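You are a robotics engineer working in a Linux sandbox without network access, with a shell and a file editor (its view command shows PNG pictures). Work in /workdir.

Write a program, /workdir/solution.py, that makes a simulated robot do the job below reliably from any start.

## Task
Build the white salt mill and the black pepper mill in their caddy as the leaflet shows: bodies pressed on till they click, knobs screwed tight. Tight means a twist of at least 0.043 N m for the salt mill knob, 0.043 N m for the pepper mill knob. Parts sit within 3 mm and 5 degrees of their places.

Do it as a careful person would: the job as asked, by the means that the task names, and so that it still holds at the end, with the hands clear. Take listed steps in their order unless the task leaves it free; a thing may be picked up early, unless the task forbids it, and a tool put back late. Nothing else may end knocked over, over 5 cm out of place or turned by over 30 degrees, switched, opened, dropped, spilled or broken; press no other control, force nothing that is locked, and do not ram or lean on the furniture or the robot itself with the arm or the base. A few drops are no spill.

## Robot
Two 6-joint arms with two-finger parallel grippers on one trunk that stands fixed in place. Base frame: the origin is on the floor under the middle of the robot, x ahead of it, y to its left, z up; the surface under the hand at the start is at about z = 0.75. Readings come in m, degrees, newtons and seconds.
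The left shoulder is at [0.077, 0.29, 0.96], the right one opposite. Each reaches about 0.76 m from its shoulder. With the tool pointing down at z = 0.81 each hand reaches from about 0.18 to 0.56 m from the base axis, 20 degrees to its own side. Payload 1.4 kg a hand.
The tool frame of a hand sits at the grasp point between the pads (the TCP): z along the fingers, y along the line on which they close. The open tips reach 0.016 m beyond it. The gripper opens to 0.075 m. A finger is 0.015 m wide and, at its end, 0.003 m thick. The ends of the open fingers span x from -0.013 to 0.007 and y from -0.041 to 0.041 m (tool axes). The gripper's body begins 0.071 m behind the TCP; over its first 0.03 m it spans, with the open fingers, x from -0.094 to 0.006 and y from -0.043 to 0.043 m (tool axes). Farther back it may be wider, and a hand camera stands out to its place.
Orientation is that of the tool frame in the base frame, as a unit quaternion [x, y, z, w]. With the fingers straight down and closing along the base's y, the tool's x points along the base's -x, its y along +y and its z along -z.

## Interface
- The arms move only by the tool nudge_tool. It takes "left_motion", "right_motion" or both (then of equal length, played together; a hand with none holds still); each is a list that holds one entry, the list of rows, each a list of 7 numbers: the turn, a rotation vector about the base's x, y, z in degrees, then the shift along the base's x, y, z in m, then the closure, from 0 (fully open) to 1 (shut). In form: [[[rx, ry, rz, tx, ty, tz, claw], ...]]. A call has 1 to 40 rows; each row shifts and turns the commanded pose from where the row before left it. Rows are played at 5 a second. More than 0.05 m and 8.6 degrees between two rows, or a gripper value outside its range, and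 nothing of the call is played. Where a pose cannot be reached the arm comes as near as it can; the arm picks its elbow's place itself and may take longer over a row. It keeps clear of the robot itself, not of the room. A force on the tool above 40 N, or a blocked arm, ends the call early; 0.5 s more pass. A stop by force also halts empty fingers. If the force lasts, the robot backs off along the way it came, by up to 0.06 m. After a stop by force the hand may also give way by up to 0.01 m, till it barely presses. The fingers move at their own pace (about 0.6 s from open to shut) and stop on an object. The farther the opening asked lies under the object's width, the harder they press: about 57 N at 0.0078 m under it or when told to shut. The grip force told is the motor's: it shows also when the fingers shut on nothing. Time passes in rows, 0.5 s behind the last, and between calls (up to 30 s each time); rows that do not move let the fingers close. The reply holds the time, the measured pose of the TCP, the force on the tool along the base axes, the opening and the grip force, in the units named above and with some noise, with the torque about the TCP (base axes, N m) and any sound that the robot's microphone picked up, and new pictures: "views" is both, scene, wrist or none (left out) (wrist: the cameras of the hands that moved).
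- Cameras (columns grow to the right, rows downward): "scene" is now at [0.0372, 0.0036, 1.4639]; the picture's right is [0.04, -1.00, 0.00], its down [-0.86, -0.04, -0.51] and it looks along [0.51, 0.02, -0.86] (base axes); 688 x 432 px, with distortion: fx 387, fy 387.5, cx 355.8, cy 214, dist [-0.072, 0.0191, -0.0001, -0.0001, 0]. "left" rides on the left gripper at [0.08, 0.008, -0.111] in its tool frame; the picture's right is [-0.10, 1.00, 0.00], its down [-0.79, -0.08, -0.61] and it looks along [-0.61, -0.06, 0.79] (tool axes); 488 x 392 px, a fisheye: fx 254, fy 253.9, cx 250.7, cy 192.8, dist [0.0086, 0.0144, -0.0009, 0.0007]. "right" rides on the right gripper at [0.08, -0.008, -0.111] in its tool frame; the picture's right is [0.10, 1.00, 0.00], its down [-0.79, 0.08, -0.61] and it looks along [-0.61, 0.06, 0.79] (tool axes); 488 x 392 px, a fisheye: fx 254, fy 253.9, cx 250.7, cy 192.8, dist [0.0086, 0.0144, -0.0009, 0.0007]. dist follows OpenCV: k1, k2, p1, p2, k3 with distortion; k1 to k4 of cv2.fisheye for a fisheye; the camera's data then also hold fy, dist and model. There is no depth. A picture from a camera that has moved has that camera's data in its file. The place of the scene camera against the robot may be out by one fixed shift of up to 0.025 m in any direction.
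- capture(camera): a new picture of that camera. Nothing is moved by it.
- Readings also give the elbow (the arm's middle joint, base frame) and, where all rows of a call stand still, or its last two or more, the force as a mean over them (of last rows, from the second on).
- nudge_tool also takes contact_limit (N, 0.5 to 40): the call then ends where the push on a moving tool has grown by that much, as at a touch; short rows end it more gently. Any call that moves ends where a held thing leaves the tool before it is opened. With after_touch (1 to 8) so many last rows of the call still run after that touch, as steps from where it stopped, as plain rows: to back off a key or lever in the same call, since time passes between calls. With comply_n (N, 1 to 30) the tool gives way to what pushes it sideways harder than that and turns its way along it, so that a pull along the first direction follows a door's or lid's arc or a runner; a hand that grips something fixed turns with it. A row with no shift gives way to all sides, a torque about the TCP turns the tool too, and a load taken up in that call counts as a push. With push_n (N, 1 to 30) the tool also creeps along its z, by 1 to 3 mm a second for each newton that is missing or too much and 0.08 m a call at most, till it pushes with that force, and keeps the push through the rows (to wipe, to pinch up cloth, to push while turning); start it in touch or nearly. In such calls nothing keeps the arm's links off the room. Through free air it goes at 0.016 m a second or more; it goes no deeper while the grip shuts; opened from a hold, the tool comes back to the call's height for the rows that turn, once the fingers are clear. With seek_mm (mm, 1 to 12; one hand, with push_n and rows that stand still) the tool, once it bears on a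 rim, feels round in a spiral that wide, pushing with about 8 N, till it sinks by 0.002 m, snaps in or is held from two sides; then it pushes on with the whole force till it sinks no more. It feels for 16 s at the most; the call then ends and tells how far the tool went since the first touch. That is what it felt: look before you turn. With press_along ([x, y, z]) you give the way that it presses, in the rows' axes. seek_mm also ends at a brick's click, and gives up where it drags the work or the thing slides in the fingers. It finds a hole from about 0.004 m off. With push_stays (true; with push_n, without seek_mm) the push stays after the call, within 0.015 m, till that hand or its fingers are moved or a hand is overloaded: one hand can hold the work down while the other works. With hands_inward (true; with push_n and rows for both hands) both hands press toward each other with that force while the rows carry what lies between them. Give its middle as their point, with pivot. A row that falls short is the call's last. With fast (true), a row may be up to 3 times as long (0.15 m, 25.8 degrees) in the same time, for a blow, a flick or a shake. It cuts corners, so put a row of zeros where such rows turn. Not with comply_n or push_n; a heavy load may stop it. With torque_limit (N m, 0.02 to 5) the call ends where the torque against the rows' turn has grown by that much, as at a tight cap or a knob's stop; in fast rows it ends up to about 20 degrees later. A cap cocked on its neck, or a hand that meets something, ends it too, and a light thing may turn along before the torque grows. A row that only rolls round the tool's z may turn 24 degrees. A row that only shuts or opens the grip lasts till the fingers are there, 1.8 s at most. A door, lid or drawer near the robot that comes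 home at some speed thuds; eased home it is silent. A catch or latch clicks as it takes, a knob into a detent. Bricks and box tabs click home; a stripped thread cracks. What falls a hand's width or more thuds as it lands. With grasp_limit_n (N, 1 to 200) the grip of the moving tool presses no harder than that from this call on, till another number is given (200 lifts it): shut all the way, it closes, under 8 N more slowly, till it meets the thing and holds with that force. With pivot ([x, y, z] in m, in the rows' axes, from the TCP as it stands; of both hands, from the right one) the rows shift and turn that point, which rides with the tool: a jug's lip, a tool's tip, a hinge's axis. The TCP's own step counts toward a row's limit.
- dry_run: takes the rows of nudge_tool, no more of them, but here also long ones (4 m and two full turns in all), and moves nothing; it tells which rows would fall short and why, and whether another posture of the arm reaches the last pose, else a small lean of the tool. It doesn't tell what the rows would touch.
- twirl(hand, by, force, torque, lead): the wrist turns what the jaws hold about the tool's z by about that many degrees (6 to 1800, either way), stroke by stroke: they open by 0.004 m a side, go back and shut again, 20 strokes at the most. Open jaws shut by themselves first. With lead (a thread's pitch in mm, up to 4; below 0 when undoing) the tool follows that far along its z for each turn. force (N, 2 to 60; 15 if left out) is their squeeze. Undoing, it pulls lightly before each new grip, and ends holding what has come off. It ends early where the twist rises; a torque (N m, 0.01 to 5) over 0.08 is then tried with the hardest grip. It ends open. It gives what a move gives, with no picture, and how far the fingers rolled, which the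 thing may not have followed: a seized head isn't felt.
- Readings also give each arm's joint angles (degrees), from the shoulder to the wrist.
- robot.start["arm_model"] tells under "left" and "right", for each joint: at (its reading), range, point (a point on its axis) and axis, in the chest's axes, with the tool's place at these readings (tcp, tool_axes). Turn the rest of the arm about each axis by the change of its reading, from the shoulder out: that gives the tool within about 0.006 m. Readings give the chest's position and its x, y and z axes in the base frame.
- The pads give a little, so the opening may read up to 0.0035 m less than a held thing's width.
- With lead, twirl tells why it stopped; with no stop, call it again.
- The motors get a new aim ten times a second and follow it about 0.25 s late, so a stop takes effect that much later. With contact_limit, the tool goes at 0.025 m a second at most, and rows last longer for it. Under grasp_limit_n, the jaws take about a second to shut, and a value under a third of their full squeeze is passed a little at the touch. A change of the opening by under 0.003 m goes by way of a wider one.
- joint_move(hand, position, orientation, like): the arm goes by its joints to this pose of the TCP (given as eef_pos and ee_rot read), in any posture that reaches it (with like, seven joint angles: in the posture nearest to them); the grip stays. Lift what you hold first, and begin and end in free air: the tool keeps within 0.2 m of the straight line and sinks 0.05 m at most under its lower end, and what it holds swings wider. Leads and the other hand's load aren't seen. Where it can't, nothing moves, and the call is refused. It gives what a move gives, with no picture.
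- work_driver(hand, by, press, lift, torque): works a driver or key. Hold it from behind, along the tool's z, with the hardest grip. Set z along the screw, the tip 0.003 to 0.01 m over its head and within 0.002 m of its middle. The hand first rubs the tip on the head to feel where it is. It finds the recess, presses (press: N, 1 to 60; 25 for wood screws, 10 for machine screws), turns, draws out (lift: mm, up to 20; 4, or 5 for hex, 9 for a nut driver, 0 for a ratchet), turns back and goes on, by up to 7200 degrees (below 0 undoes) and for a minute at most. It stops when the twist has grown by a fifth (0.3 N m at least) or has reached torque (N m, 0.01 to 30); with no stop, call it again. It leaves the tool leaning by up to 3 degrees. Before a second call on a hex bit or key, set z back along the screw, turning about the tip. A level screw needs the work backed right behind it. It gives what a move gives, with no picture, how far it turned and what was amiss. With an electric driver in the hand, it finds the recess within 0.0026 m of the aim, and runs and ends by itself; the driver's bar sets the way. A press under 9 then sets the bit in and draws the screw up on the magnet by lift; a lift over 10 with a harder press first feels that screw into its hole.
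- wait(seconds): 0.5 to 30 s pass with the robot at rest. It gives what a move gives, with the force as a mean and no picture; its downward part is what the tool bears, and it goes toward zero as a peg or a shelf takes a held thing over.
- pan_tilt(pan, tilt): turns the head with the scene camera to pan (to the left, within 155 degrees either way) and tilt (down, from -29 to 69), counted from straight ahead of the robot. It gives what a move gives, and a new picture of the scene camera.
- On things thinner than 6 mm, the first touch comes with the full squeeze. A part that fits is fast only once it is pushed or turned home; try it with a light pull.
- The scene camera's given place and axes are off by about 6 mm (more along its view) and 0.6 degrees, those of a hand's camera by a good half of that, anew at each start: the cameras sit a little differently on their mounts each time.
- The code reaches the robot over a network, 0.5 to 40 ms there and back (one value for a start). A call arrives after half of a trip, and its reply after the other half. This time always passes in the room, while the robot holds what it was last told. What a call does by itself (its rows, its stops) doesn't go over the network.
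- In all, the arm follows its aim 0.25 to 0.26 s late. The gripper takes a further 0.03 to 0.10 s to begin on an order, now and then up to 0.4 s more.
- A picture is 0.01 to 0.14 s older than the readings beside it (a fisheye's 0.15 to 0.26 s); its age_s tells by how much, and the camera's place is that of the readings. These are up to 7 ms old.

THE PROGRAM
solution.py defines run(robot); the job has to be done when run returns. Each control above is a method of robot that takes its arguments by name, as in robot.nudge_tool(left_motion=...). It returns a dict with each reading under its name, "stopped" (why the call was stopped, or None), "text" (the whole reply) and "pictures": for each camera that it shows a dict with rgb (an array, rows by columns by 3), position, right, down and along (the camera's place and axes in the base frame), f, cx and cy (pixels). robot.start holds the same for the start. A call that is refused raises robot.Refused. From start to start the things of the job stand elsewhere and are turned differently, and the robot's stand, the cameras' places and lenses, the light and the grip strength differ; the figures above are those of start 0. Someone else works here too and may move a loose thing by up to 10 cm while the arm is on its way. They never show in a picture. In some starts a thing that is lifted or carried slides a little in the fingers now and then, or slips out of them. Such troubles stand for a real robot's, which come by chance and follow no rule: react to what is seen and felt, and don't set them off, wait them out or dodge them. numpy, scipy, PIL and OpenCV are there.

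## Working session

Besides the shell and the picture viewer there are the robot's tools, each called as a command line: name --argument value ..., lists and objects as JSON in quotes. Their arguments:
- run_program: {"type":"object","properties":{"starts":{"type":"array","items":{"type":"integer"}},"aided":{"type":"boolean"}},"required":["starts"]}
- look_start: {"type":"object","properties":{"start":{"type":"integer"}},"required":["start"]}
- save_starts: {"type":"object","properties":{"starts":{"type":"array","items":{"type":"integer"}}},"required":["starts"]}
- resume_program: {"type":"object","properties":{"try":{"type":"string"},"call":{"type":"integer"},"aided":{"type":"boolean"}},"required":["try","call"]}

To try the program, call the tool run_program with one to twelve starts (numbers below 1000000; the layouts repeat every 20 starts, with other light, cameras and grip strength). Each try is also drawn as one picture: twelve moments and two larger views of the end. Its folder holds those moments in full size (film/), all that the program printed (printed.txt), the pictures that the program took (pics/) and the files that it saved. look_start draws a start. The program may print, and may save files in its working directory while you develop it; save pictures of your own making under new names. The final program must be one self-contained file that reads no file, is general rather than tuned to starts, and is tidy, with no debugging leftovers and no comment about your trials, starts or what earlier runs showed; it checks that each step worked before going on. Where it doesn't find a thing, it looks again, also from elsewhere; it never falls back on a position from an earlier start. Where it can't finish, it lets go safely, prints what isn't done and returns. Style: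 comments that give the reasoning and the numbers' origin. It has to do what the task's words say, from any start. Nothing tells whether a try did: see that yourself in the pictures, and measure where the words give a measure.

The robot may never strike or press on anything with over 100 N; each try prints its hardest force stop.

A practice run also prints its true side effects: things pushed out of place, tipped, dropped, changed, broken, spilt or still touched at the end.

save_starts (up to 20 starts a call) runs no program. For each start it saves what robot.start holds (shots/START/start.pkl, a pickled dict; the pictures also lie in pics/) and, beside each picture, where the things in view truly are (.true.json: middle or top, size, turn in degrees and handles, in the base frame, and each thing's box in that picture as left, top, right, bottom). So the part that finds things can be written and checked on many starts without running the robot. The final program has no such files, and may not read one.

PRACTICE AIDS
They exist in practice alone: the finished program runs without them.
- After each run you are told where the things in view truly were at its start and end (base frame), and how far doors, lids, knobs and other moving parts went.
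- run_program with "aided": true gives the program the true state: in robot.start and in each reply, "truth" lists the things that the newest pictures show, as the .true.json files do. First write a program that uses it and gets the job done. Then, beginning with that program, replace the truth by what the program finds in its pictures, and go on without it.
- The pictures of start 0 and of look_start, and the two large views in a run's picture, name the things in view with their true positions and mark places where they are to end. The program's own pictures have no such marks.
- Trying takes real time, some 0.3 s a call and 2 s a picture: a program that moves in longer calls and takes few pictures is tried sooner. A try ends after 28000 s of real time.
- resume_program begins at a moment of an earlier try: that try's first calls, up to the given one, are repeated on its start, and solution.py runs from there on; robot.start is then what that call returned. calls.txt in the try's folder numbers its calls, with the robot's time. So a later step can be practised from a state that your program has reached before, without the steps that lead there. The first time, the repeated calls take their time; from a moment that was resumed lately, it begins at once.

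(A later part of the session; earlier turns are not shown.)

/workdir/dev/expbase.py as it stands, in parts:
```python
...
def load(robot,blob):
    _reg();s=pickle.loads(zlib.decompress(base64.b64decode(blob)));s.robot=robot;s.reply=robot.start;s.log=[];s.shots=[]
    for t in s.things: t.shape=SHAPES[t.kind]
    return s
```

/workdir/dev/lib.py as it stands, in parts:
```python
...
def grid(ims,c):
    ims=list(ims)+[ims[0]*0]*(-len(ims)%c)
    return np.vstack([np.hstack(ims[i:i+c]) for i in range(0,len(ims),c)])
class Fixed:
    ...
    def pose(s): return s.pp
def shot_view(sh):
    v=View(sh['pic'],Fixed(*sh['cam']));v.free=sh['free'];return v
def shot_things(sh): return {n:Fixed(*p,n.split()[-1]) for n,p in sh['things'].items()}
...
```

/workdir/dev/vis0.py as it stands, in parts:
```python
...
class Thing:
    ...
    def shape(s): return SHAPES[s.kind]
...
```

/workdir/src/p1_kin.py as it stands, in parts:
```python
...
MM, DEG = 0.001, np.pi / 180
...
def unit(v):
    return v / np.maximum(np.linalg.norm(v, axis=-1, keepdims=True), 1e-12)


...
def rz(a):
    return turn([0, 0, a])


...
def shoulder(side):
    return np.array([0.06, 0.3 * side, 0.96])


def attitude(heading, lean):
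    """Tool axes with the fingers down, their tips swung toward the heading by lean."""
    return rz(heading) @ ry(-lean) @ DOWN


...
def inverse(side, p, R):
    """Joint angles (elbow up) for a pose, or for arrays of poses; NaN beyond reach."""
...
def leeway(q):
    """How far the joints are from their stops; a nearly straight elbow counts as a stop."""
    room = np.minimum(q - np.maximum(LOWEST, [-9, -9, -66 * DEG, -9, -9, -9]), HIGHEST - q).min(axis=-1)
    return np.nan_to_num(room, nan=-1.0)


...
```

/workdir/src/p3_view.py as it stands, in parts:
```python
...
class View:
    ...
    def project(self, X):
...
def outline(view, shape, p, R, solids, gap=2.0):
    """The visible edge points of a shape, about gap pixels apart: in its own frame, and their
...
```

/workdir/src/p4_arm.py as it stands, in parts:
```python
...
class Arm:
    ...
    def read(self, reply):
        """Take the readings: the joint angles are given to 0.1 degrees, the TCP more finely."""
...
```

```bash
cd /workdir; cat show.py dev/exp3.py dev/mock.py; ls tmp runs/008_start0 runs/008_start0/pics | head -120; ls shots/0 shots/0/pics; cat shots/0/pics/000_scene.true.json | head -80
```

```text
exec(open('/workdir/dev/lib.py').read())
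import argparse
ap=argparse.ArgumentParser();ap.add_argument('run');ap.add_argument('calls',type=int,nargs='*');ap.add_argument('-s',type=int,default=2);ap.add_argument('-c',type=int,default=2);ap.add_argument('--crop');ap.add_argument('--raw',action='store_true');ap.add_argument('-g',type=float,default=1)
a=ap.parse_args();S=pickle.load(open(glob.glob(f'/workdir/runs/{a.run}*/shots.pkl')[0],'rb'));ims=[]
for sh in S:
    if sh['call'] in a.calls:
        im=shot_image(sh,a.s,not a.raw)
        if a.crop: x0,y0,x1,y1=[int(x)*a.s for x in a.crop.split(',')];im=im[y0:y1,x0:x1].copy();cv2.putText(im,str(sh['call']),(10,30),0,1,(0,255,255),2)
        ims.append(((im/255)**a.g*255).astype(np.uint8))
cv2.imwrite('/workdir/tmp/a.png',grid(ims,a.c))
POSES=[[[-0.6731, -0.2183, 0.7959, -1.8164, -0.4179, -0.0267], [0.3773, 0.3303, -0.0364, -0.1828, 0.3853, -1.8741]], [[-1.1782, -0.0779, 0.8426, -2.1467, 0.7044, -0.8687], [0.3335, 0.7669, -0.2067, -0.5245, 1.2793, -0.8836]], [[-0.6147, -0.2125, 1.0221, -2.1953, -0.618, -1.0622], [0.3573, 0.7186, 0.2707, -2.4871, 1.3515, -1.9005]]]
def run(robot):
    s=Lab(robot)
    try:
        s.begin();s.mark('begun');T=s.T;a,b=s.L,s.R
        for kind,height,lean,shift in(('body',.072,0,.055),('foot',.018,0,0),('ring',.018,0,0),('head',.022,0,0),('knob',.018,0,0),('spring',.018,0,0),('shaft',.105,30,.085)):
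            t=T['salt '+kind];home=t.pose()[0];s.pick(a,t,height,0,lean,spare=.03);R0=a.pose()[1]
            P=a.pose()[0];s.play(a,a.rows(a.line(P+UP*(.12 if kind in('foot','ring','body') else .05),R0)+[a.joints(np.array([.33,.2,1.03]),attitude(-20*DEG,20*DEG))]))
            for qa,qb in POSES:
                qa,qb=np.array(qa),np.array(qb);p,R=forward(1,qa)[:2];p2,R2=forward(-1,qb)[:2]
                if kind=='shaft': R=R@t.local()[1].T@DOWN if 0 else R@ry(lean*DEG);p=p-forward(1,qa)[1][:,2]*shift*.5;shift2=shift*.5
                else: shift2=shift
                qb=b.joints(p2+forward(1,qa)[1][:,2]*shift2,R2);qa=a.joints(p,R)
                if not(leeway(qa)>0 and leeway(qb)>0): print('skip',kind);continue
                out=qb-[35*DEG,0,0,0,0,0];s.play(b,b.rows([out]));s.play(a,a.rows([qa]))
                s.play(b,b.rows([qb])+b.still(2),views='wrist')
                s.shots.append(dict(call=s.calls,hand='right',pic=s.reply['pictures']['right'],cam=b.camera.pose(),tool=b.pose(),opening=b.opening,things={t.name:t.pose()},truth=dict(s.truth),free=s.view.free*0+1,other=a.pose(),other_opening=a.opening))
                print('photo',kind,s.calls);s.tell(t)
                s.play(b,b.rows([out]))
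            s.play(b,b.rows([b.joints(np.array([.2,-.33,1.]),attitude(0,0))]))
            if kind=='shaft': break
            s.play(a,a.rows([a.joints(np.array([.33,.2,1.03]),attitude(-20*DEG,20*DEG))]))
            s.look(a,s.travel(a,*s.tool_for(a,t,home+UP*.02,R0),z=.9),[t])
            s.play(a,a.rows(a.line(*s.tool_for(a,t,home,R0),step=.007)));s.release(a,t,.075);p=t.pose()[0];t.attach(None,[*p[:2],TABLE],np.eye(3),spread(np.array([2,2,0]),0))
            s.look(a,a.rows(a.line(a.pose()[0]+UP*.04,a.pose()[1])),[t])
    finally: s.save()
# kinematics-only dry run of an experiment: python3 dev/mock.py START
import sys,pickle,json,glob,os
src=open('/workdir/solution.py').read();os.chdir('/workdir/tmp');exec(compile(src,'solution.py','exec'))
st=int(sys.argv[1])
class Mock:
    class Refused(Exception): pass
    def __init__(s):
        s.start=pickle.load(open(f'/workdir/shots/{st}/start.pkl','rb'));s.t=0
        T={}
        for f in glob.glob(f'/workdir/shots/{st}/pics/*.true.json'):
            for t in json.load(open(f))['things']: T[t['name'],tuple(t['centre'])]=t
        s.start['truth']=list(T.values())
        s.pose={h:[np.array(s.start[h+'_eef_pos']),Rotation.from_quat(s.start[h+'_ee_rot']).as_matrix()] for h in SIDE};s.w={h:.075 for h in SIDE}
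    def reply(s):
        r=dict(stopped=None,text='',time=round(s.t,1),pictures=s.start['pictures'],truth=[])
        for h,(p,R) in s.pose.items():
            q=inverse(SIDE[h],p,R);assert leeway(q)>-6*DEG,('reach',h,p,q/DEG)
            a=q/DEG*[-SIDE[h],1,1,1,SIDE[h],SIDE[h]]+[0,0,90,90,90,0]
            r.update({h+'_eef_pos':p,h+'_ee_rot':Rotation.from_matrix(R).as_quat(),h+'_joint angles':np.insert(a,2,0),h+'_grip_width':s.w[h],h+'_grasp_force':0,h+'_force':[0,0,0],h+'_moment':[0,0,0]})
        return r
    def nudge_tool(s,left_motion=None,right_motion=None,pivot=None,**k):
        for h,m in(('left',left_motion),('right',right_motion)):
            if m:
                assert 1<=len(m[0])<=40;s.t+=.5+.2*len(m[0])
                for row in m[0]:
                    assert np.linalg.norm(row[:3])<=24 and np.linalg.norm(row[3:6])<=.05 and 0<=row[6]<=1
                    s.pose[h][0]=s.pose[h][0]+row[3:6];s.pose[h][1]=turn(np.array(row[:3])*DEG)@s.pose[h][1];s.w[h]=.075*(1-row[6])
        return s.reply()
    def __getattr__(s,n): return lambda **k:s.reply()
Arm.FRICTION=Arm.FRICTION*0
def _see(s,a): s.view=View(s.reply['pictures'][a.name],a.camera);return {}
World.see=_see
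Lab.mark=lambda s,n:print('MARK',n,s.calls,s.reply['time']);Lab.save=lambda s:None
_i=Lab.__init__
def _init(s,r): _i(s,r);s.split=0;s.note(r.start)
Lab.__init__=_init
run(Mock())
runs/008_start0:
calls.txt
film
film.png
log.pkl
pics
printed.txt
shots.pkl
solution.py
state_11.pkl

runs/008_start0/pics:
000_left.json
000_left.png
000_right.json
000_right.png
000_scene.json
000_scene.png
003_scene.json
003_scene.png
004_left.json
004_left.png
005_left.json
005_left.png
007_left.json
007_left.png
010_right.json
010_right.png
011_right.json
011_right.png
013_right.json
013_right.png
016_left.json
016_left.png
017_left.json
017_left.png
022_left.json
022_left.png
028_right.json
028_right.png
034_right.json
034_right.png
039_right.json
039_right.png
045_left.json
045_left.png
049_left.json
049_left.png
050_left.json
050_left.png
052_left.json
052_left.png
056_left.json
056_left.png
062_right.json
062_right.png
067_right.json
067_right.png
072_right.json
072_right.png
078_left.json
078_left.png
081_left.json
081_left.png
082_left.json
082_left.png
084_left.json
084_left.png
089_left.json
089_left.png
094_right.json
094_right.png
099_right.json
099_right.png
103_right.json
103_right.png
109_left.json
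109_left.png
112_left.json
112_left.png
113_left.json
113_left.png
115_left.json
115_left.png
120_left.json
120_left.png
125_right.json
125_right.png
130_right.json
130_right.png
134_right.json
134_right.png
139_left.json
139_left.png
143_left.json
143_left.png
144_left.json
144_left.png
145_left.json
145_left.png
151_left.json
151_left.png
155_right.json
155_right.png
160_right.json
160_right.png
164_right.json
164_right.png
169_left.json
169_left.png
172_left.json
172_left.png
173_left.json
173_left.png
174_left.json
174_left.png
179_left.json
179_left.png
183_right.json
183_right.png
shots/0:
pics
start.pkl

shots/0/pics:
000_left.json
000_left.png
000_left.true.json
000_right.json
000_right.png
000_right.true.json
000_scene.json
000_scene.png
000_scene.true.json
{"time_s": 0.0, "things": [{"name": "mill caddy", "centre": [0.483, 0.021, 0.759], "size": [0.168, 0.084, 0.018], "yaw": -98.0, "tilt": 0, "foot_top_z": [0.75, 0.768], "box": [316, 181, 402, 228]}, {"name": "salt mill foot", "centre": [0.351, 0.375, 0.759], "size": [0.052, 0.052, 0.019], "yaw": 117.0, "tilt": 0, "foot_top_z": [0.75, 0.769], "box": [167, 241, 196, 267]}, {"name": "salt grinder shaft", "centre": [0.602, 0.116, 0.819], "size": [0.022, 0.022, 0.134], "yaw": -85.0, "tilt": 0, "foot_top_z": [0.752, 0.886], "box": [315, 117, 318, 129]}, {"name": "salt grinder ring", "centre": [0.374, 0.208, 0.757], "size": [0.037, 0.037, 0.014], "yaw": 6.0, "tilt": 0, "foot_top_z": [0.75, 0.764], "box": [256, 238, 274, 255]}, {"name": "mill spring", "centre": [0.466, 0.304, 0.758], "size": [0.013, 0.013, 0.016], "yaw": -174.0, "tilt": 0, "foot_top_z": [0.75, 0.766], "box": [223, 202, 231, 210]}, {"name": "salt mill head", "centre": [0.481, 0.175, 0.767], "size": [0.048, 0.048, 0.034], "yaw": 67.0, "tilt": 0, "foot_top_z":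 [0.75, 0.784], "box": [276, 192, 299, 211]}, {"name": "pepper mill foot", "centre": [0.404, -0.304, 0.759], "size": [0.052, 0.052, 0.019], "yaw": -149.0, "tilt": 0, "foot_top_z": [0.75, 0.769], "box": [504, 230, 531, 255]}, {"name": "pepper grinder shaft", "centre": [0.608, 0.056, 0.819], "size": [0.022, 0.022, 0.134], "yaw": -85.0, "tilt": 0, "foot_top_z": [0.752, 0.886], "box": [342, 117, 351, 159]}, {"name": "pepper grinder ring", "centre": [0.493, -0.243, 0.757], "size": [0.037, 0.037, 0.014], "yaw": -154.0, "tilt": 0, "foot_top_z": [0.75, 0.764]}, {"name": "mill spring", "centre": [0.559, -0.175, 0.758], "size": [0.013, 0.013, 0.016], "yaw": 142.0, "tilt": 0, "foot_top_z": [0.75, 0.766]}, {"name": "pepper mill head", "centre": [0.27, -0.086, 0.767], "size": [0.048, 0.048, 0.034], "yaw": 156.0, "tilt": 0, "foot_top_z": [0.75, 0.784], "box": [401, 288, 428, 315]}, {"name": "salt mill body", "centre": [0.324, 0.127, 0.794], "size": [0.052, 0.052, 0.088], "yaw": -173.0, "tilt": 0, "foot_top_z": [0.75, 0.838], "box": [284, 242, 316, 285]}, {"name": "salt mill knob", "centre": [0.503, 0.381, 0.758], "size": [0.02, 0.02, 0.017], "yaw": -170.0, "tilt": 0, "foot_top_z": [0.75, 0.767], "box": [191, 186, 202, 197]}, {"name": "pepper mill body", "centre": [0.57, -0.123, 0.794], "size": [0.052, 0.052, 0.088], "yaw": 95.0, "tilt": 0, "foot_top_z": [0.75, 0.838], "box": [413, 166, 436, 183]}, {"name": "pepper mill knob", "centre": [0.483, -0.131, 0.758], "size": [0.02, 0.02, 0.017], "yaw": 139.0, "tilt": 0, "foot_top_z": [0.75, 0.767], "box": [429, 201, 436, 211]}, {"name": "shaft holder", "centre": [0.605, 0.086, 0.756], "size": [0.11, 0.048, 0.012], "yaw": -85.0, "tilt": 0, "foot_top_z": [0.75, 0.762], "box": [316, 148, 358, 169]}]}
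```

View /workdir/start0/pics/000_scene.png

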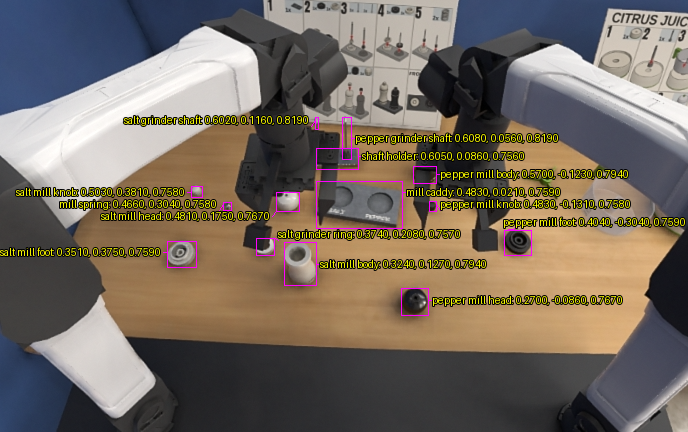

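```bash
cd /workdir; export OMP_NUM_THREADS=1; cat > tmp/wells.py <<'E'
exec(open('/workdir/dev/lib.py').read())
import json
for st in range(20):
    T={}
    for f in glob.glob(f'shots/{st}/pics/*.true.json'):
        for t in json.load(open(f))['things']: T[t['name']]=t
    c=T['mill caddy'];out=[]
    for w in(-.042,.042):
        p=np.array(c['centre'])+rz(c['yaw']*DEG)@[w,.004,0];s=''
        for side in(1,-1):
            d=p-shoulder(side);h=np.arctan2(d[1],d[0]);az=np.arange(-180,180,2)
            Rs=np.array([attitude(h+a*DEG,0) for a in az]);P=np.r_[p[:2],.905]
            ok=leeway(inverse(side,np.tile(P,(len(az),1)),Rs))>0
            s+=' %.3f(%3d)'%(np.hypot(*d[:2]),ok.sum()*2)
        out.append(s)
    print(st,c['centre'][:2],c['yaw'],' | '.join(out))
E
python3 tmp/wells.py; python3 - <<'E'
import pickle
s=pickle.load(open('/workdir/shots/4/start.pkl','rb'))
print(s['arm_model']['left'])
import json,glob
for t in json.load(open('/workdir/shots/4/pics/000_scene.true.json'))['things']: print(t['name'],t['centre'],t['yaw'])
E
```

```text
0 [0.483, 0.021] -98.0  0.494( 64) 0.564(  0) |  0.530(  0) 0.505( 32)
1 [0.34, -0.107] 167.0  0.528(  0) 0.367(250) |  0.467(140) 0.310(250)
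2 [0.493, -0.043] -92.0  0.532(  0) 0.531(  0) |  0.581(  0) 0.486( 84)
3 [0.553, -0.242] -169.0  0.759(  0) 0.539(  0) |  0.715(  0) 0.455(192)
4 [0.356, -0.012] 177.0  0.464(148) 0.440(246) |  0.404(246) 0.383(246)
5 [0.488, -0.098] -3.0  0.550(  0) 0.439(246) |  0.615(  0) 0.512( 12)
6 [0.434, 0.102] 0.0  0.385(246) 0.524(  0) |  0.459(172) 0.581(  0)
7 [0.435, 0.024] 154.0  0.508( 28) 0.510( 20) |  0.425(246) 0.477(108)
8 [0.536, -0.157] -11.0  0.623(  0) 0.462(156) |  0.693(  0) 0.536(  0)
9 [0.384, -0.017] -31.0  0.412(246) 0.423(246) |  0.493( 64) 0.449(246)
10 [0.371, -0.117] -101.0  0.496( 56) 0.393(246) |  0.552(  0) 0.338(250)
11 [0.435, -0.03] 172.0  0.537(  0) 0.491( 72) |  0.467(136) 0.430(246)
12 [0.489, 0.025] -90.0  0.492( 68) 0.568(  0) |  0.537(  0) 0.517(  0)
13 [0.532, 0.145] -102.0  0.498( 52) 0.686(  0) |  0.507( 28) 0.617(  0)
14 [0.458, 0.061] 11.0  0.431(246) 0.504( 36) |  0.494( 64) 0.576(  0)
15 [0.352, 0.057] 97.0  0.409(246) 0.430(246) |  0.348(250) 0.488( 76)
16 [0.519, 0.077] -82.0  0.492( 68) 0.620(  0) |  0.538(  0) 0.577(  0)
17 [0.391, 0.142] -157.0  0.399(246) 0.587(  0) |  0.344(250) 0.514(  8)
18 [0.508, -0.216] -176.0  0.712(  0) 0.497( 52) |  0.662(  0) 0.414(246)
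19 [0.538, 0.04] -89.0  0.528(  0) 0.614(  0) |  0.569(  0) 0.567(  0)
{'at': [31.63, 16.82, 0.0, 87.52, 76.95, 90.77, 31.52], 'range': [[-148.0, 173.0], [-88.0, 118.0], [0.0, 0.0], [2.0, 175.0], [-88.0, 88.0], [2.0, 178.0], [-118.0, 118.0]], 'point': [[0.06, 0.3, -0.0409], [0.077, 0.2895, 0.0], [0.077, 0.2895, 0.0], [0.1421, 0.2494, 0.2527], [0.3568, 0.1171, 0.2501], [0.3891, 0.0973, 0.1753], [0.355, 0.1189, 0.1409]], 'axis': [[0.0, 0.0, -1.0], [0.5244, 0.8515, 0.0], [0.0, 0.0, 0.0], [0.5244, 0.8515, 0.0], [0.5244, 0.8515, 0.0], [0.8512, -0.5243, -0.0225], [0.0121, -0.0232, 0.9997]], 'slides': [False, False, False, False, False, False, False], 'tcp': [0.3094, 0.122, 0.0105], 'tool_axes': [[-0.9999, 0.002, 0.0122], [0.0023, 0.9997, 0.0232], [-0.0121, 0.0232, -0.9997]]}
mill caddy [0.356, -0.012, 0.759] 177.0
salt mill foot [0.504, 0.216, 0.759] 128.0
salt grinder shaft [0.525, 0.117, 0.819] -87.0
salt grinder ring [0.695, 0.359, 0.757] -3.0
mill spring [0.425, 0.165, 0.758] 1.0
salt mill head [0.615, 0.033, 0.767] 9.0
pepper mill foot [0.384, -0.246, 0.759] -7.0
pepper grinder shaft [0.528, 0.057, 0.819] -87.0
pepper grinder ring [0.587, -0.246, 0.757] -12.0
mill spring [0.703, -0.303, 0.758] -147.0
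pepper mill head [0.531, -0.154, 0.767] 16.0
salt mill body [0.516, 0.319, 0.794] -105.0
salt mill knob [0.405, 0.124, 0.758] -29.0
pepper mill body [0.53, -0.034, 0.794] 167.0
pepper mill knob [0.502, -0.241, 0.758] 51.0
shaft holder [0.527, 0.087, 0.756] -87.0
```

```bash
cd /workdir; head -30 runs/008_start0/calls.txt | cut -c1-150; tail -3 runs/008_start0/calls.txt | cut -c1-150; ls runs/007_start4; cat runs/007_start4/printed.txt | cut -c1-170 | tail -75
```

```text
1 2.2 s nudge_tool
2 4.3 s nudge_tool
3 4.4 s capture
4 6.7 s nudge_tool
5 10.1 s nudge_tool
6 13.6 s nudge_tool
7 16.9 s nudge_tool
8 19.2 s nudge_tool
9 22.4 s nudge_tool
10 25.9 s nudge_tool
11 29.1 s nudge_tool
12 32.2 s nudge_tool
13 34.2 s nudge_tool
14 35.4 s nudge_tool
15 36.1 s nudge_tool
16 39.1 s nudge_tool
17 40.8 s nudge_tool
18 43.3 s nudge_tool
19 46.9 s nudge_tool
20 49.2 s nudge_tool
21 51.2 s nudge_tool
22 52.7 s nudge_tool
23 55.4 s nudge_tool
24 57.7 s nudge_tool
25 59.9 s nudge_tool
26 61.6 s nudge_tool
27 63.1 s nudge_tool
28 64.9 s nudge_tool
29 67.0 s nudge_tool
30 68.9 s nudge_tool
165 383.3 s nudge_tool
166 386.6 s nudge_tool
167 388.4 s nudge_tool
calls.txt
film
film.png
log.pkl
pics
printed.txt
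shots.pkl
solution.py
state_105.pkl
state_11.pkl
state_33.pkl
state_55.pkl
state_69.pkl
state_80.pkl
state_94.pkl
    salt foot est [395.4 -17.  781.4] tilt 0.4 | true [389. -11. 777.] 0 95.0 
    caddy est [356.4 -11.5 759. ] tilt 0.0 | true [356. -12. 759.] 0 177.0 
 look 54 left [-2.6  3.1 -4.9] [0.2 0.4 0.2] cca:82 sfo:34 phe:7
    salt foot est [394.1 -16.9 781.2] tilt 1.5 | true [389. -11. 777.] 0 95.0 
    caddy est [356.4 -11.6 759. ] tilt 0.0 | true [356. -12. 759.] 0 177.0 
  well [395.1 -18.4 762. ]
MARK salt foot 55 92.8
 look 56 left [-1.6 -1.2 -4.5] [ 0.1  0.5 -0.1] sfo:37 she:37 psh:85
    pepper shaft est [528.4  57.2 819. ] tilt 0.0 | true [528.  57. 819.] 0 -87.0 
 look 57 left [-0.2 -1.1 -0.5] [-0.1  0.  -0.2] sfo:28 she:38 psh:80
    pepper shaft est [528.5  57.1 819. ] tilt 0.0 | true [528.  57. 819.] 0 -87.0 
  fine 2 [ 0.2 -1.2  1.2] [-0.1 -0.   0. ]
  grip pepper shaft 0.0044 16.3 at [0.7 0.6 0.6]
 look 62 left [-0.7 -0.  -1.6] [ 0.1  0.2 -0. ] sfo:31 she:31 psh:78
    pepper shaft est [524.7  58.2 839.4] tilt 1.3 | true [523.  59. 840.] 1 -119.0 
    in hand [ 1.6 -0.4  0.6] [-0.7  0.   0.1]
 look 63 left [-3.6  2.6 -5.7] [0.8 1.2 0.3] cca:42 sfo:32 pfo:54 psh:79
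    pepper shaft est [303.4  -6.4 860. ] tilt 3.2 | true [306.  -8. 866.] 0 -143.0 
    pepper foot est [313.4 -14.3 772. ] tilt 1.2 | true [313. -13. 770.] 0 25.0 
 look 64 left [-0.1 -0.5  0.5] [-0.1 -0.1 -0.2] cca:33 sfo:30 ssh:37 pfo:36 psh:88 pri:43 psp:36 phe:29 skn:15 pbo:33 hho:27
    pepper shaft est [313.3 -14.  853.1] tilt 0.7 | true [315. -14. 857.] 2 -143.0 
  fine 4 [-0.4  0.2 -1.8] [ 0.3  0.2 -0.1]
 look 69 left [ 0.  -0.2  0.1] [ 0.  -0.1 -0.2] cca:22 sfo:35 ssh:30 pfo:32 psh:84 pri:33 psp:32 phe:27 skn:8 pbo:38 hho:21
    pepper shaft est [313.  -14.4 850.1] tilt 0.6 | true [316. -14. 853.] 3 -142.0 
MARK pepper shaft over 69 116.9
  down 0.018 [-1.5  2.4 15.4] [ 1.3 -2.5  1.7]
  down 0.014 [-3.7  3.1 11.7] [-0.7  0.5  1. ]
  down 0.01 [-2.1  2.6  9.9] [-0.5 -1.3  3. ]
  down 0.006 [ 0.2 -0.6  9.9] [ 0.2 -0.1  3.8]
  down 0.002 [ 3.8 -4.7 10. ] [-0.5 -0.2  5. ]
  down -0.002 [  9.1 -10.4   9.7] [ 0.  -0.5  5.8]
 look 76 left [1.2 0.1 0.4] [ 0.1 -0.3 -0.1] cca:39 sfo:31 ssh:42 she:33 pfo:25 psh:28 pri:30 psp:44 pbo:33
    pepper shaft est [322.3 -22.3 839.6] tilt 2.6 | true [319. -18. 842.] 4 -141.0 
    pepper foot est [313.4 -14.3 772. ] tilt 1.2 | true [313. -14. 770.] 0 25.0 
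 look 78 left [ 1.1 -1.8  1.5] [-0.4 -0.   0.1] sfo:33 pfo:42 psh:20
    pepper shaft est [322.3 -22.3 839.6] tilt 2.6 | true [369. -67. 770.] 105 -131.0 
    pepper foot est [313.4 -14.3 772. ] tilt 1.3 | true [313. -14. 770.] 0 25.0 
 look 79 left [ 0.9 -1.1  1.3] [-0.4 -0.1  0. ] sfo:31 pfo:59 psh:24
    pepper shaft est [322.3 -22.3 839.6] tilt 2.6 | true [369. -66. 770.] 105 -131.0 
    pepper foot est [313.4 -14.3 771.9] tilt 1.2 | true [313. -14. 770.] 0 25.0 
MARK pepper shaft 80 131.3
 look 81 left [ 0.3 -2.3 -0.3] [-0.2 -0.1 -0.1] sfo:35 ssh:67 she:37
    salt shaft est [525.3 117.3 819. ] tilt 0.0 | true [525. 117. 819.] 0 -87.0 
 look 82 left [ 1.  -0.4 -0.1] [-0.1 -0.2 -0. ] sfo:27 ssh:68 she:41
    salt shaft est [525.3 117.2 819. ] tilt 0.0 | true [525. 117. 819.] 0 -87.0 
  fine 2 [-0.5  0.3 -1.5] [0.2 0.1 0. ]
  grip salt shaft 0.0044 11.2 at [-1.3 -0.2 -1.1]
 look 87 left [ 0.3 -0.1  0.5] [-0.  -0.1  0. ] sfo:29 ssh:71
    salt shaft est [523.9 118.2 843.8] tilt 0.9 | true [523. 119. 844.] 0 -112.0 
    in hand [-1.1 -0.5 -1.1] [-0.   0.2  0. ]
 look 88 left [-0.2 -1.   0.9] [-0.2 -0.1 -0.2] sfo:39 ssh:75 pfo:31 psh:13
    salt shaft est [393.  -19.4 884.4] tilt 0.3 | true [392. -18. 885.] 2 -135.0 
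    salt foot est [394.1 -17.  781.2] tilt 1.5 | true [389. -11. 777.] 0 95.0 
 look 89 left [-0.5  0.1 -0.9] [ 0.   0.2 -0. ] sfo:37 ssh:83 pfo:40 psh:17
    salt shaft est [392.3 -15.4 859.7] tilt 1.1 | true [392. -14. 860.] 1 -134.0 
  fine 4 [-1.2  0.3 -3.1] [0.3 0.4 0. ]
 look 94 left [ 0.5  0.4 -0.1] [ 0.  -0.   0.1] sfo:36 ssh:82 pfo:37 psh:18
    salt shaft est [393.5 -15.9 857.5] tilt 0.8 | true [393. -14. 858.] 1 -134.0 
MARK salt shaft over 94 155.5
  down 0.018 [-2.8  1.2 14.9] [ 2.4 -2.2  0.4]
  down 0.014 [-2.6  2.5 12.1] [ 0.4 -1.4 -0.8]
  down 0.01 [-1.9  1.9  9.6] [-1.  -0.8  0.4]
  down 0.006 [ 0.8 -0.7  7.7] [-1.8  1.8  1.6]
  down 0.002 [ 1.2 -1.   7.5] [-0.4 -0.5  3.4]
  down -0.002 [ 3.9 -3.5  7.5] [ 0.5 -0.6  3.9]
 look 101 left [ 0.8 -0.6  0.9] [-0.2 -0.2 -0. ] sfo:34 ssh:67 pfo:34 psh:18
    salt shaft est [398.2 -20.5 847.1] tilt 1.2 | true [396. -18. 847.] 1 -134.0 
    salt foot est [394.2 -17.  781.1] tilt 1.5 | true [392. -13. 777.] 17 94.0 
 look 103 left [-0.3  0.5 -0.9] [0.1 0.1 0.1] sfo:35 ssh:30 pfo:38 psh:21
    salt shaft est [397.  -19.5 845.6] tilt 2.7 | true [450. -75. 767.] 102 -146.0 
    salt foot est [394.2 -17.1 781.1] tilt 1.5 | true [393. -13. 777.] 16 95.0 
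 look 104 left [-0.1 -0.2  0.2] [-0.1  0.  -0. ] sfo:35 ssh:27 pfo:33 psh:16
    salt shaft est [397.  -19.5 845.6] tilt 2.7 | true [450. -75. 767.] 102 -146.0 
    salt foot est [394.2 -17.1 781.1] tilt 1.5 | true [393. -13. 777.] 16 95.0 
MARK salt shaft 105 170.4
```

```bash
cd /workdir; export OMP_NUM_THREADS=1; cat > zoom.py <<'E'
# zoom.py RUN:call:thing ...  -> undistorted close-ups centred on a thing (axis upright)
exec(open('/workdir/dev/lib.py').read())
import argparse
ap=argparse.ArgumentParser();ap.add_argument('items',nargs='*');ap.add_argument('-c',type=int,default=3);ap.add_argument('-n',type=int,default=440);ap.add_argument('-w',type=float,default=0);ap.add_argument('-z',type=float,default=-1);ap.add_argument('-o',action='store_true');ap.add_argument('-g',type=float,default=1)
a=ap.parse_args();ims=[];C={}
for it in a.items:
    run,calls,name=it.split(':')
    if run not in C: C[run]=pickle.load(open(glob.glob(f'/workdir/runs/{run}*/shots.pkl')[0],'rb'))
    for call in calls.split(','):
      for sh in [s for s in C[run] if s['call']==int(call)]:
        v=shot_view(sh);T=shot_things(sh);t=T[name.replace('_',' ')];p,R=t.pose()
        c=p+R[:,2]*(t.shape.height/2 if a.z<0 else a.z*MM);w=a.w*MM or 2.6*max(t.shape.radius,t.shape.height/2)
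        f=unit(c-v.p);x=unit(np.cross(f,R[:,2]));y=np.cross(f,x);s=(np.arange(a.n)+.5)/a.n*w-w/2
        uv=v.project((c+s[None,:,None]*x+s[:,None,None]*y).reshape(-1,3)).reshape(a.n,a.n,2).astype(np.float32)
        im=cv2.remap(v.rgb[...,::-1],uv[...,0],uv[...,1],cv2.INTER_CUBIC);im=((im/255)**a.g*255).astype(np.uint8)
        if a.o:
            for u in T.values():
                P,Q=u.pose();X=outline(v,u.shape,P,Q,[(k.shape,*k.pose()) for k in T.values()],gap=.8)[0]@Q.T+P-v.p
                X=X/(X@f)[:,None]*np.linalg.norm(c-v.p)
                for i,j in zip((X@x/w+.5)*a.n,(X@y/w+.5)*a.n):
                    if 0<=i<a.n and 0<=j<a.n: im[int(j),int(i)]=(0,255,0)
        cv2.putText(im,'%s:%s el%.0f d%.0f'%(run,call,np.degrees(np.arcsin(-f@R[:,2])),np.linalg.norm(c-v.p)*1000),(5,18),0,.55,(0,255,255),1);ims.append(im)
cv2.imwrite('/workdir/tmp/a.png',grid(ims,min(a.c,len(ims))))
E
python3 - <<'E'
import pickle
for r in ('007_start4','008_start0'):
    print([(s['call'],s['hand'][0]) for s in pickle.load(open(f'/workdir/runs/{r}/shots.pkl','rb'))])
E
grep -n "grip\|photo" runs/008_start0/printed.txt | head -30
python3 zoom.py 008:35,36,45,49,53:salt_foot 007:13:pepper_foot
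```

```text
[(4, 'l'), (5, 'l'), (6, 'l'), (8, 'r'), (9, 'r'), (10, 'r'), (12, 'r'), (13, 'r'), (18, 'r'), (19, 'r'), (20, 'r'), (25, 'r'), (30, 'r'), (32, 'r'), (34, 'l'), (35, 'l'), (40, 'l'), (41, 'l'), (42, 'l'), (47, 'l'), (52, 'l'), (54, 'l'), (56, 'l'), (57, 'l'), (62, 'l'), (63, 'l'), (64, 'l'), (69, 'l'), (76, 'l'), (78, 'l'), (79, 'l'), (81, 'l'), (82, 'l'), (87, 'l'), (88, 'l'), (89, 'l'), (94, 'l'), (101, 'l'), (103, 'l'), (104, 'l')]
[(4, 'l'), (5, 'l'), (6, 'l'), (8, 'r'), (9, 'r'), (10, 'r'), (12, 'l'), (13, 'l'), (17, 'l'), (21, 'r'), (25, 'r'), (29, 'r'), (33, 'l'), (36, 'l'), (37, 'l'), (38, 'l'), (41, 'l'), (45, 'r'), (49, 'r'), (53, 'r'), (57, 'l'), (60, 'l'), (61, 'l'), (62, 'l'), (66, 'l'), (70, 'r'), (74, 'r'), (78, 'r'), (82, 'l'), (85, 'l'), (86, 'l'), (87, 'l'), (92, 'l'), (96, 'r'), (100, 'r'), (104, 'r'), (108, 'l'), (111, 'l'), (112, 'l'), (113, 'l'), (118, 'l'), (122, 'r'), (126, 'r'), (130, 'r'), (134, 'l'), (137, 'l'), (138, 'l'), (139, 'l'), (143, 'l'), (147, 'r'), (151, 'r'), (155, 'r'), (159, 'l'), (162, 'l'), (163, 'l'), (164, 'l'), (167, 'l')]
14:  grip salt body 0.0448 11.1 at [-0.8  0.3 -0.3]
18:photo body 21
20:photo body 25
22:photo body 29
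33:  grip salt foot 0.0508 13.3 at [1.3 0.9 0.7]
37:photo foot 45
39:photo foot 49
41:photo foot 53
52:  grip salt ring 0.036 14.9 at [ 3.  -0.5 -0.9]
56:photo ring 70
58:photo ring 74
60:photo ring 78
71:  grip salt head 0.0469 9.9 at [-0.6 -1.  -0.3]
75:photo head 96
77:photo head 100
79:photo head 104
90:  grip salt knob 0.0187 14.4 at [ 1.2 -0.3  0.2]
94:photo knob 122
96:photo knob 126
98:photo knob 130
109:  grip salt spring 0.0124 11.6 at [2.4 0.1 1.7]
113:photo spring 147
115:photo spring 151
117:photo spring 155
128:  grip salt shaft 0.0041 19.5 at [ 2.5 -0.4  0.3]
```

View /workdir/tmp/a.png

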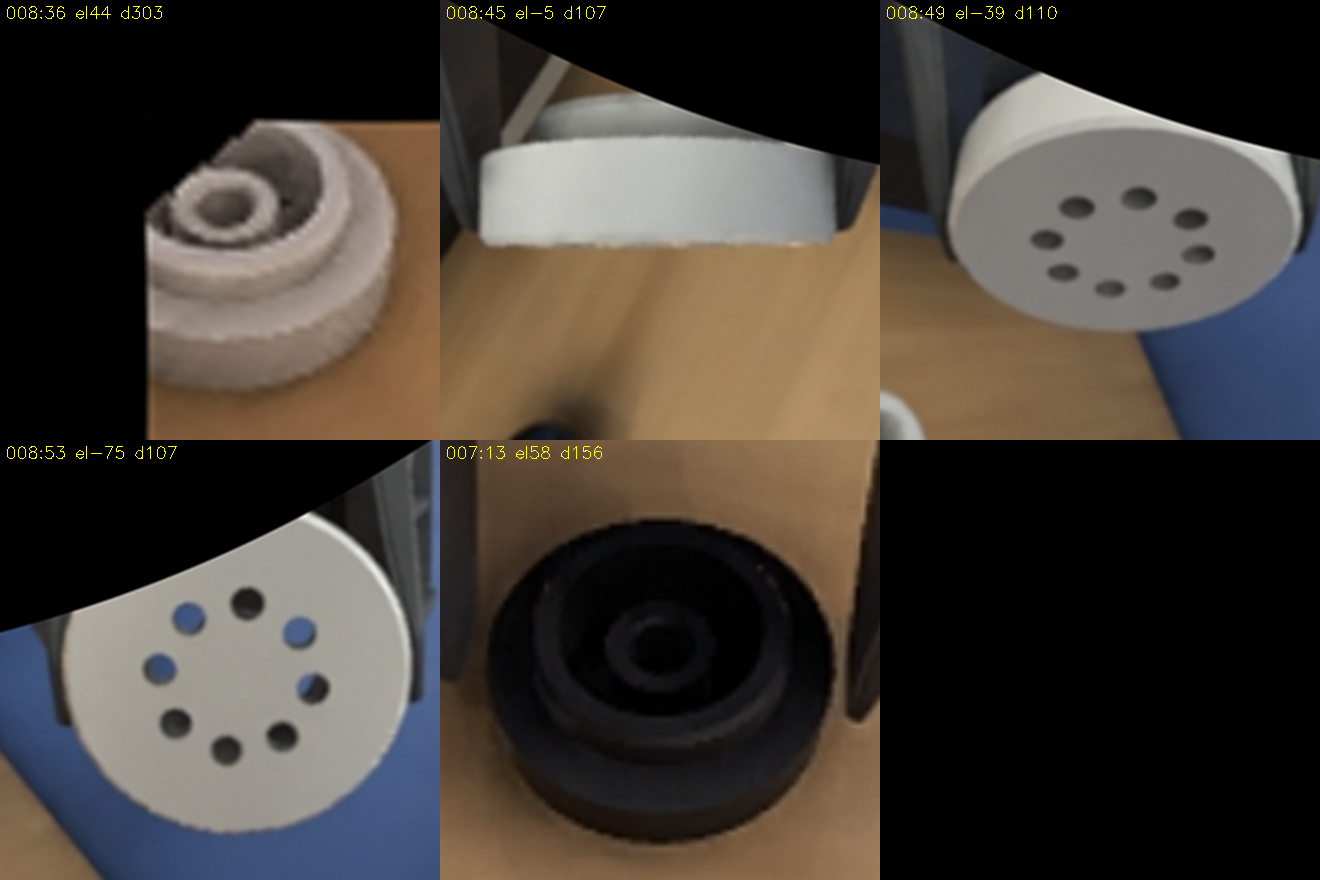

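```bash
cd /workdir; cat tmp/t1.py; cat dev/exp1.py | head -40
```

```text
exec(open('dev/lib.py').read())
st=int(sys.argv[1])
L=pickle.load(open(f'runs/003_start{st}/log.pkl','rb'))
class R0: start=pickle.load(open(f'shots/{st}/start.pkl','rb'))
w=World(R0)
T={}
for hh,p,R,r in L:
    for t in r.get('truth',[]): T[(t['name'],tuple(t['centre']))]=t
rng=np.random.default_rng(0);common=rng.normal(0,.015,2)
frame=Frame(w.belief,doubt=spread([15,15,0],[0,0,1]))
for t in T.values():
    k=t['name'].split()[-1]
    if k in SHAPES and 'juicer' not in t['name'] and 'drive' not in t['name']:
        th=Thing(w.belief,k,t['name'].split()[0]);th.true=np.array([*t['centre'][:2],t['foot_top_z'][0]])
        th.attach(frame,th.true+np.r_[common+rng.normal(0,.0015,2),0],rz(t['yaw']*DEG),spread([2,2,0],[0,0,1 if k in('caddy','holder') else 0]));w.things.append(th)
print([t.name for t in w.things])
ims=[]
for hh,p,R,r in L:
    if hh=='scene': continue
    w.reply=r
    for a in w.arms.values(): a.read(r)
    if hh in r.get('pictures',{}):
        a=w.arms[hh];p0,R0=a.pose();t0=time.time();s=w.see(a);p1,R1=a.pose()
        e=np.array([t.pose()[0]-t.true for t in w.things])[:,:2]*1000
        print(hh,'%.2fs'%(time.time()-t0),(p1-p0)*1000,turn_vector(R1@R0.T)/DEG,e.mean(0),e.std(0),' '.join('%s%s%d'%(t.mill[0],t.kind[:2],v*100) for t,v in s.items()))
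        ims.append(draw(w.view,w.things,w.solids()))
for a in w.arms.values(): x=w.belief.x;print(x[a.offset]/DEG,x[a.sag]/DEG,x[a.play]/DEG,x[a.base.block]*1000,x[a.camera.block]*1000)
cv2.imwrite('tmp/a.png',grid([ims[i] for i in(0,1,20,21)],2))
def run(robot):
    b=Bot(robot)
    rng=np.random.default_rng(1)
    park={h:(np.array([.22,.50*SIDE[h],.99]),ori(50*SIDE[h],0)) for h in SIDE}
    for h in SIDE: b.goq(h,ik(h,*park[h]))
    b.log.append(('scene',None,None,robot.capture(camera='scene')))
    for h in SIDE:
        s=SIDE[h];Q=[]
        while len(Q)<16:
            p=np.array([rng.uniform(.3,.56),s*rng.uniform(-.08,.36),rng.uniform(.93,.98)])
            rad=np.degrees(np.arctan2(p[1]-.3*s,p[0]-.06))
            k=len(Q)%4
            if k==0: az,t=rng.uniform(-20,20),rng.uniform(0,35)
            elif k==1: az,t=rng.uniform(-80,80),rng.uniform(-10,20)
            elif k==2: az,t=rng.uniform(90,120),rng.uniform(-45,-10)
            else: az,t=-rng.uniform(90,120),rng.uniform(-45,-10)
            q=ik(h,p,ori(rad+az,t))
            if ok(q,4) and q[2]>np.radians(-62): Q.append(q)
        Q.sort(key=lambda q:q[5])
        for i,q in enumerate(Q):
            q0=ik(h,*b.cmd[h])
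            low=min(fk(h,q0+(q-q0)*k/10)[0][2] for k in range(11))
            if low<.92: print('low',low);continue
            b.goq(h,q,still=2,views='wrist')
            if i%8==3:
                for sg in(1,-1):
                    b.goq(h,q+np.radians(sg*3)*np.array([1,.6,.6,.6,1,0.3]))
                    b.goq(h,q,still=2,views='wrist')
        q=ik(h,np.array([.40,.2*s,.95]),ori(-15*s,10));b.goq(h,q,still=2)
        if h=='left':
            for d in list(np.arange(0,2.01,.25))+list(np.arange(1.75,-2.01,-.25))+list(np.arange(-1.75,.6,.25)):
                r=b.goq(h,q+np.radians(d))
                print('ramp',d,np.degrees(q_of(h,r)-q),r[h+'_force'])
            for k in range(3):
                r=robot.wait(seconds=3);print('wait',np.degrees(q_of(h,r)-q),r[h+'_eef_pos'])
        b.goq(h,ik(h,*park[h]))
    pickle.dump(b.log,open('log.pkl','wb'))
```

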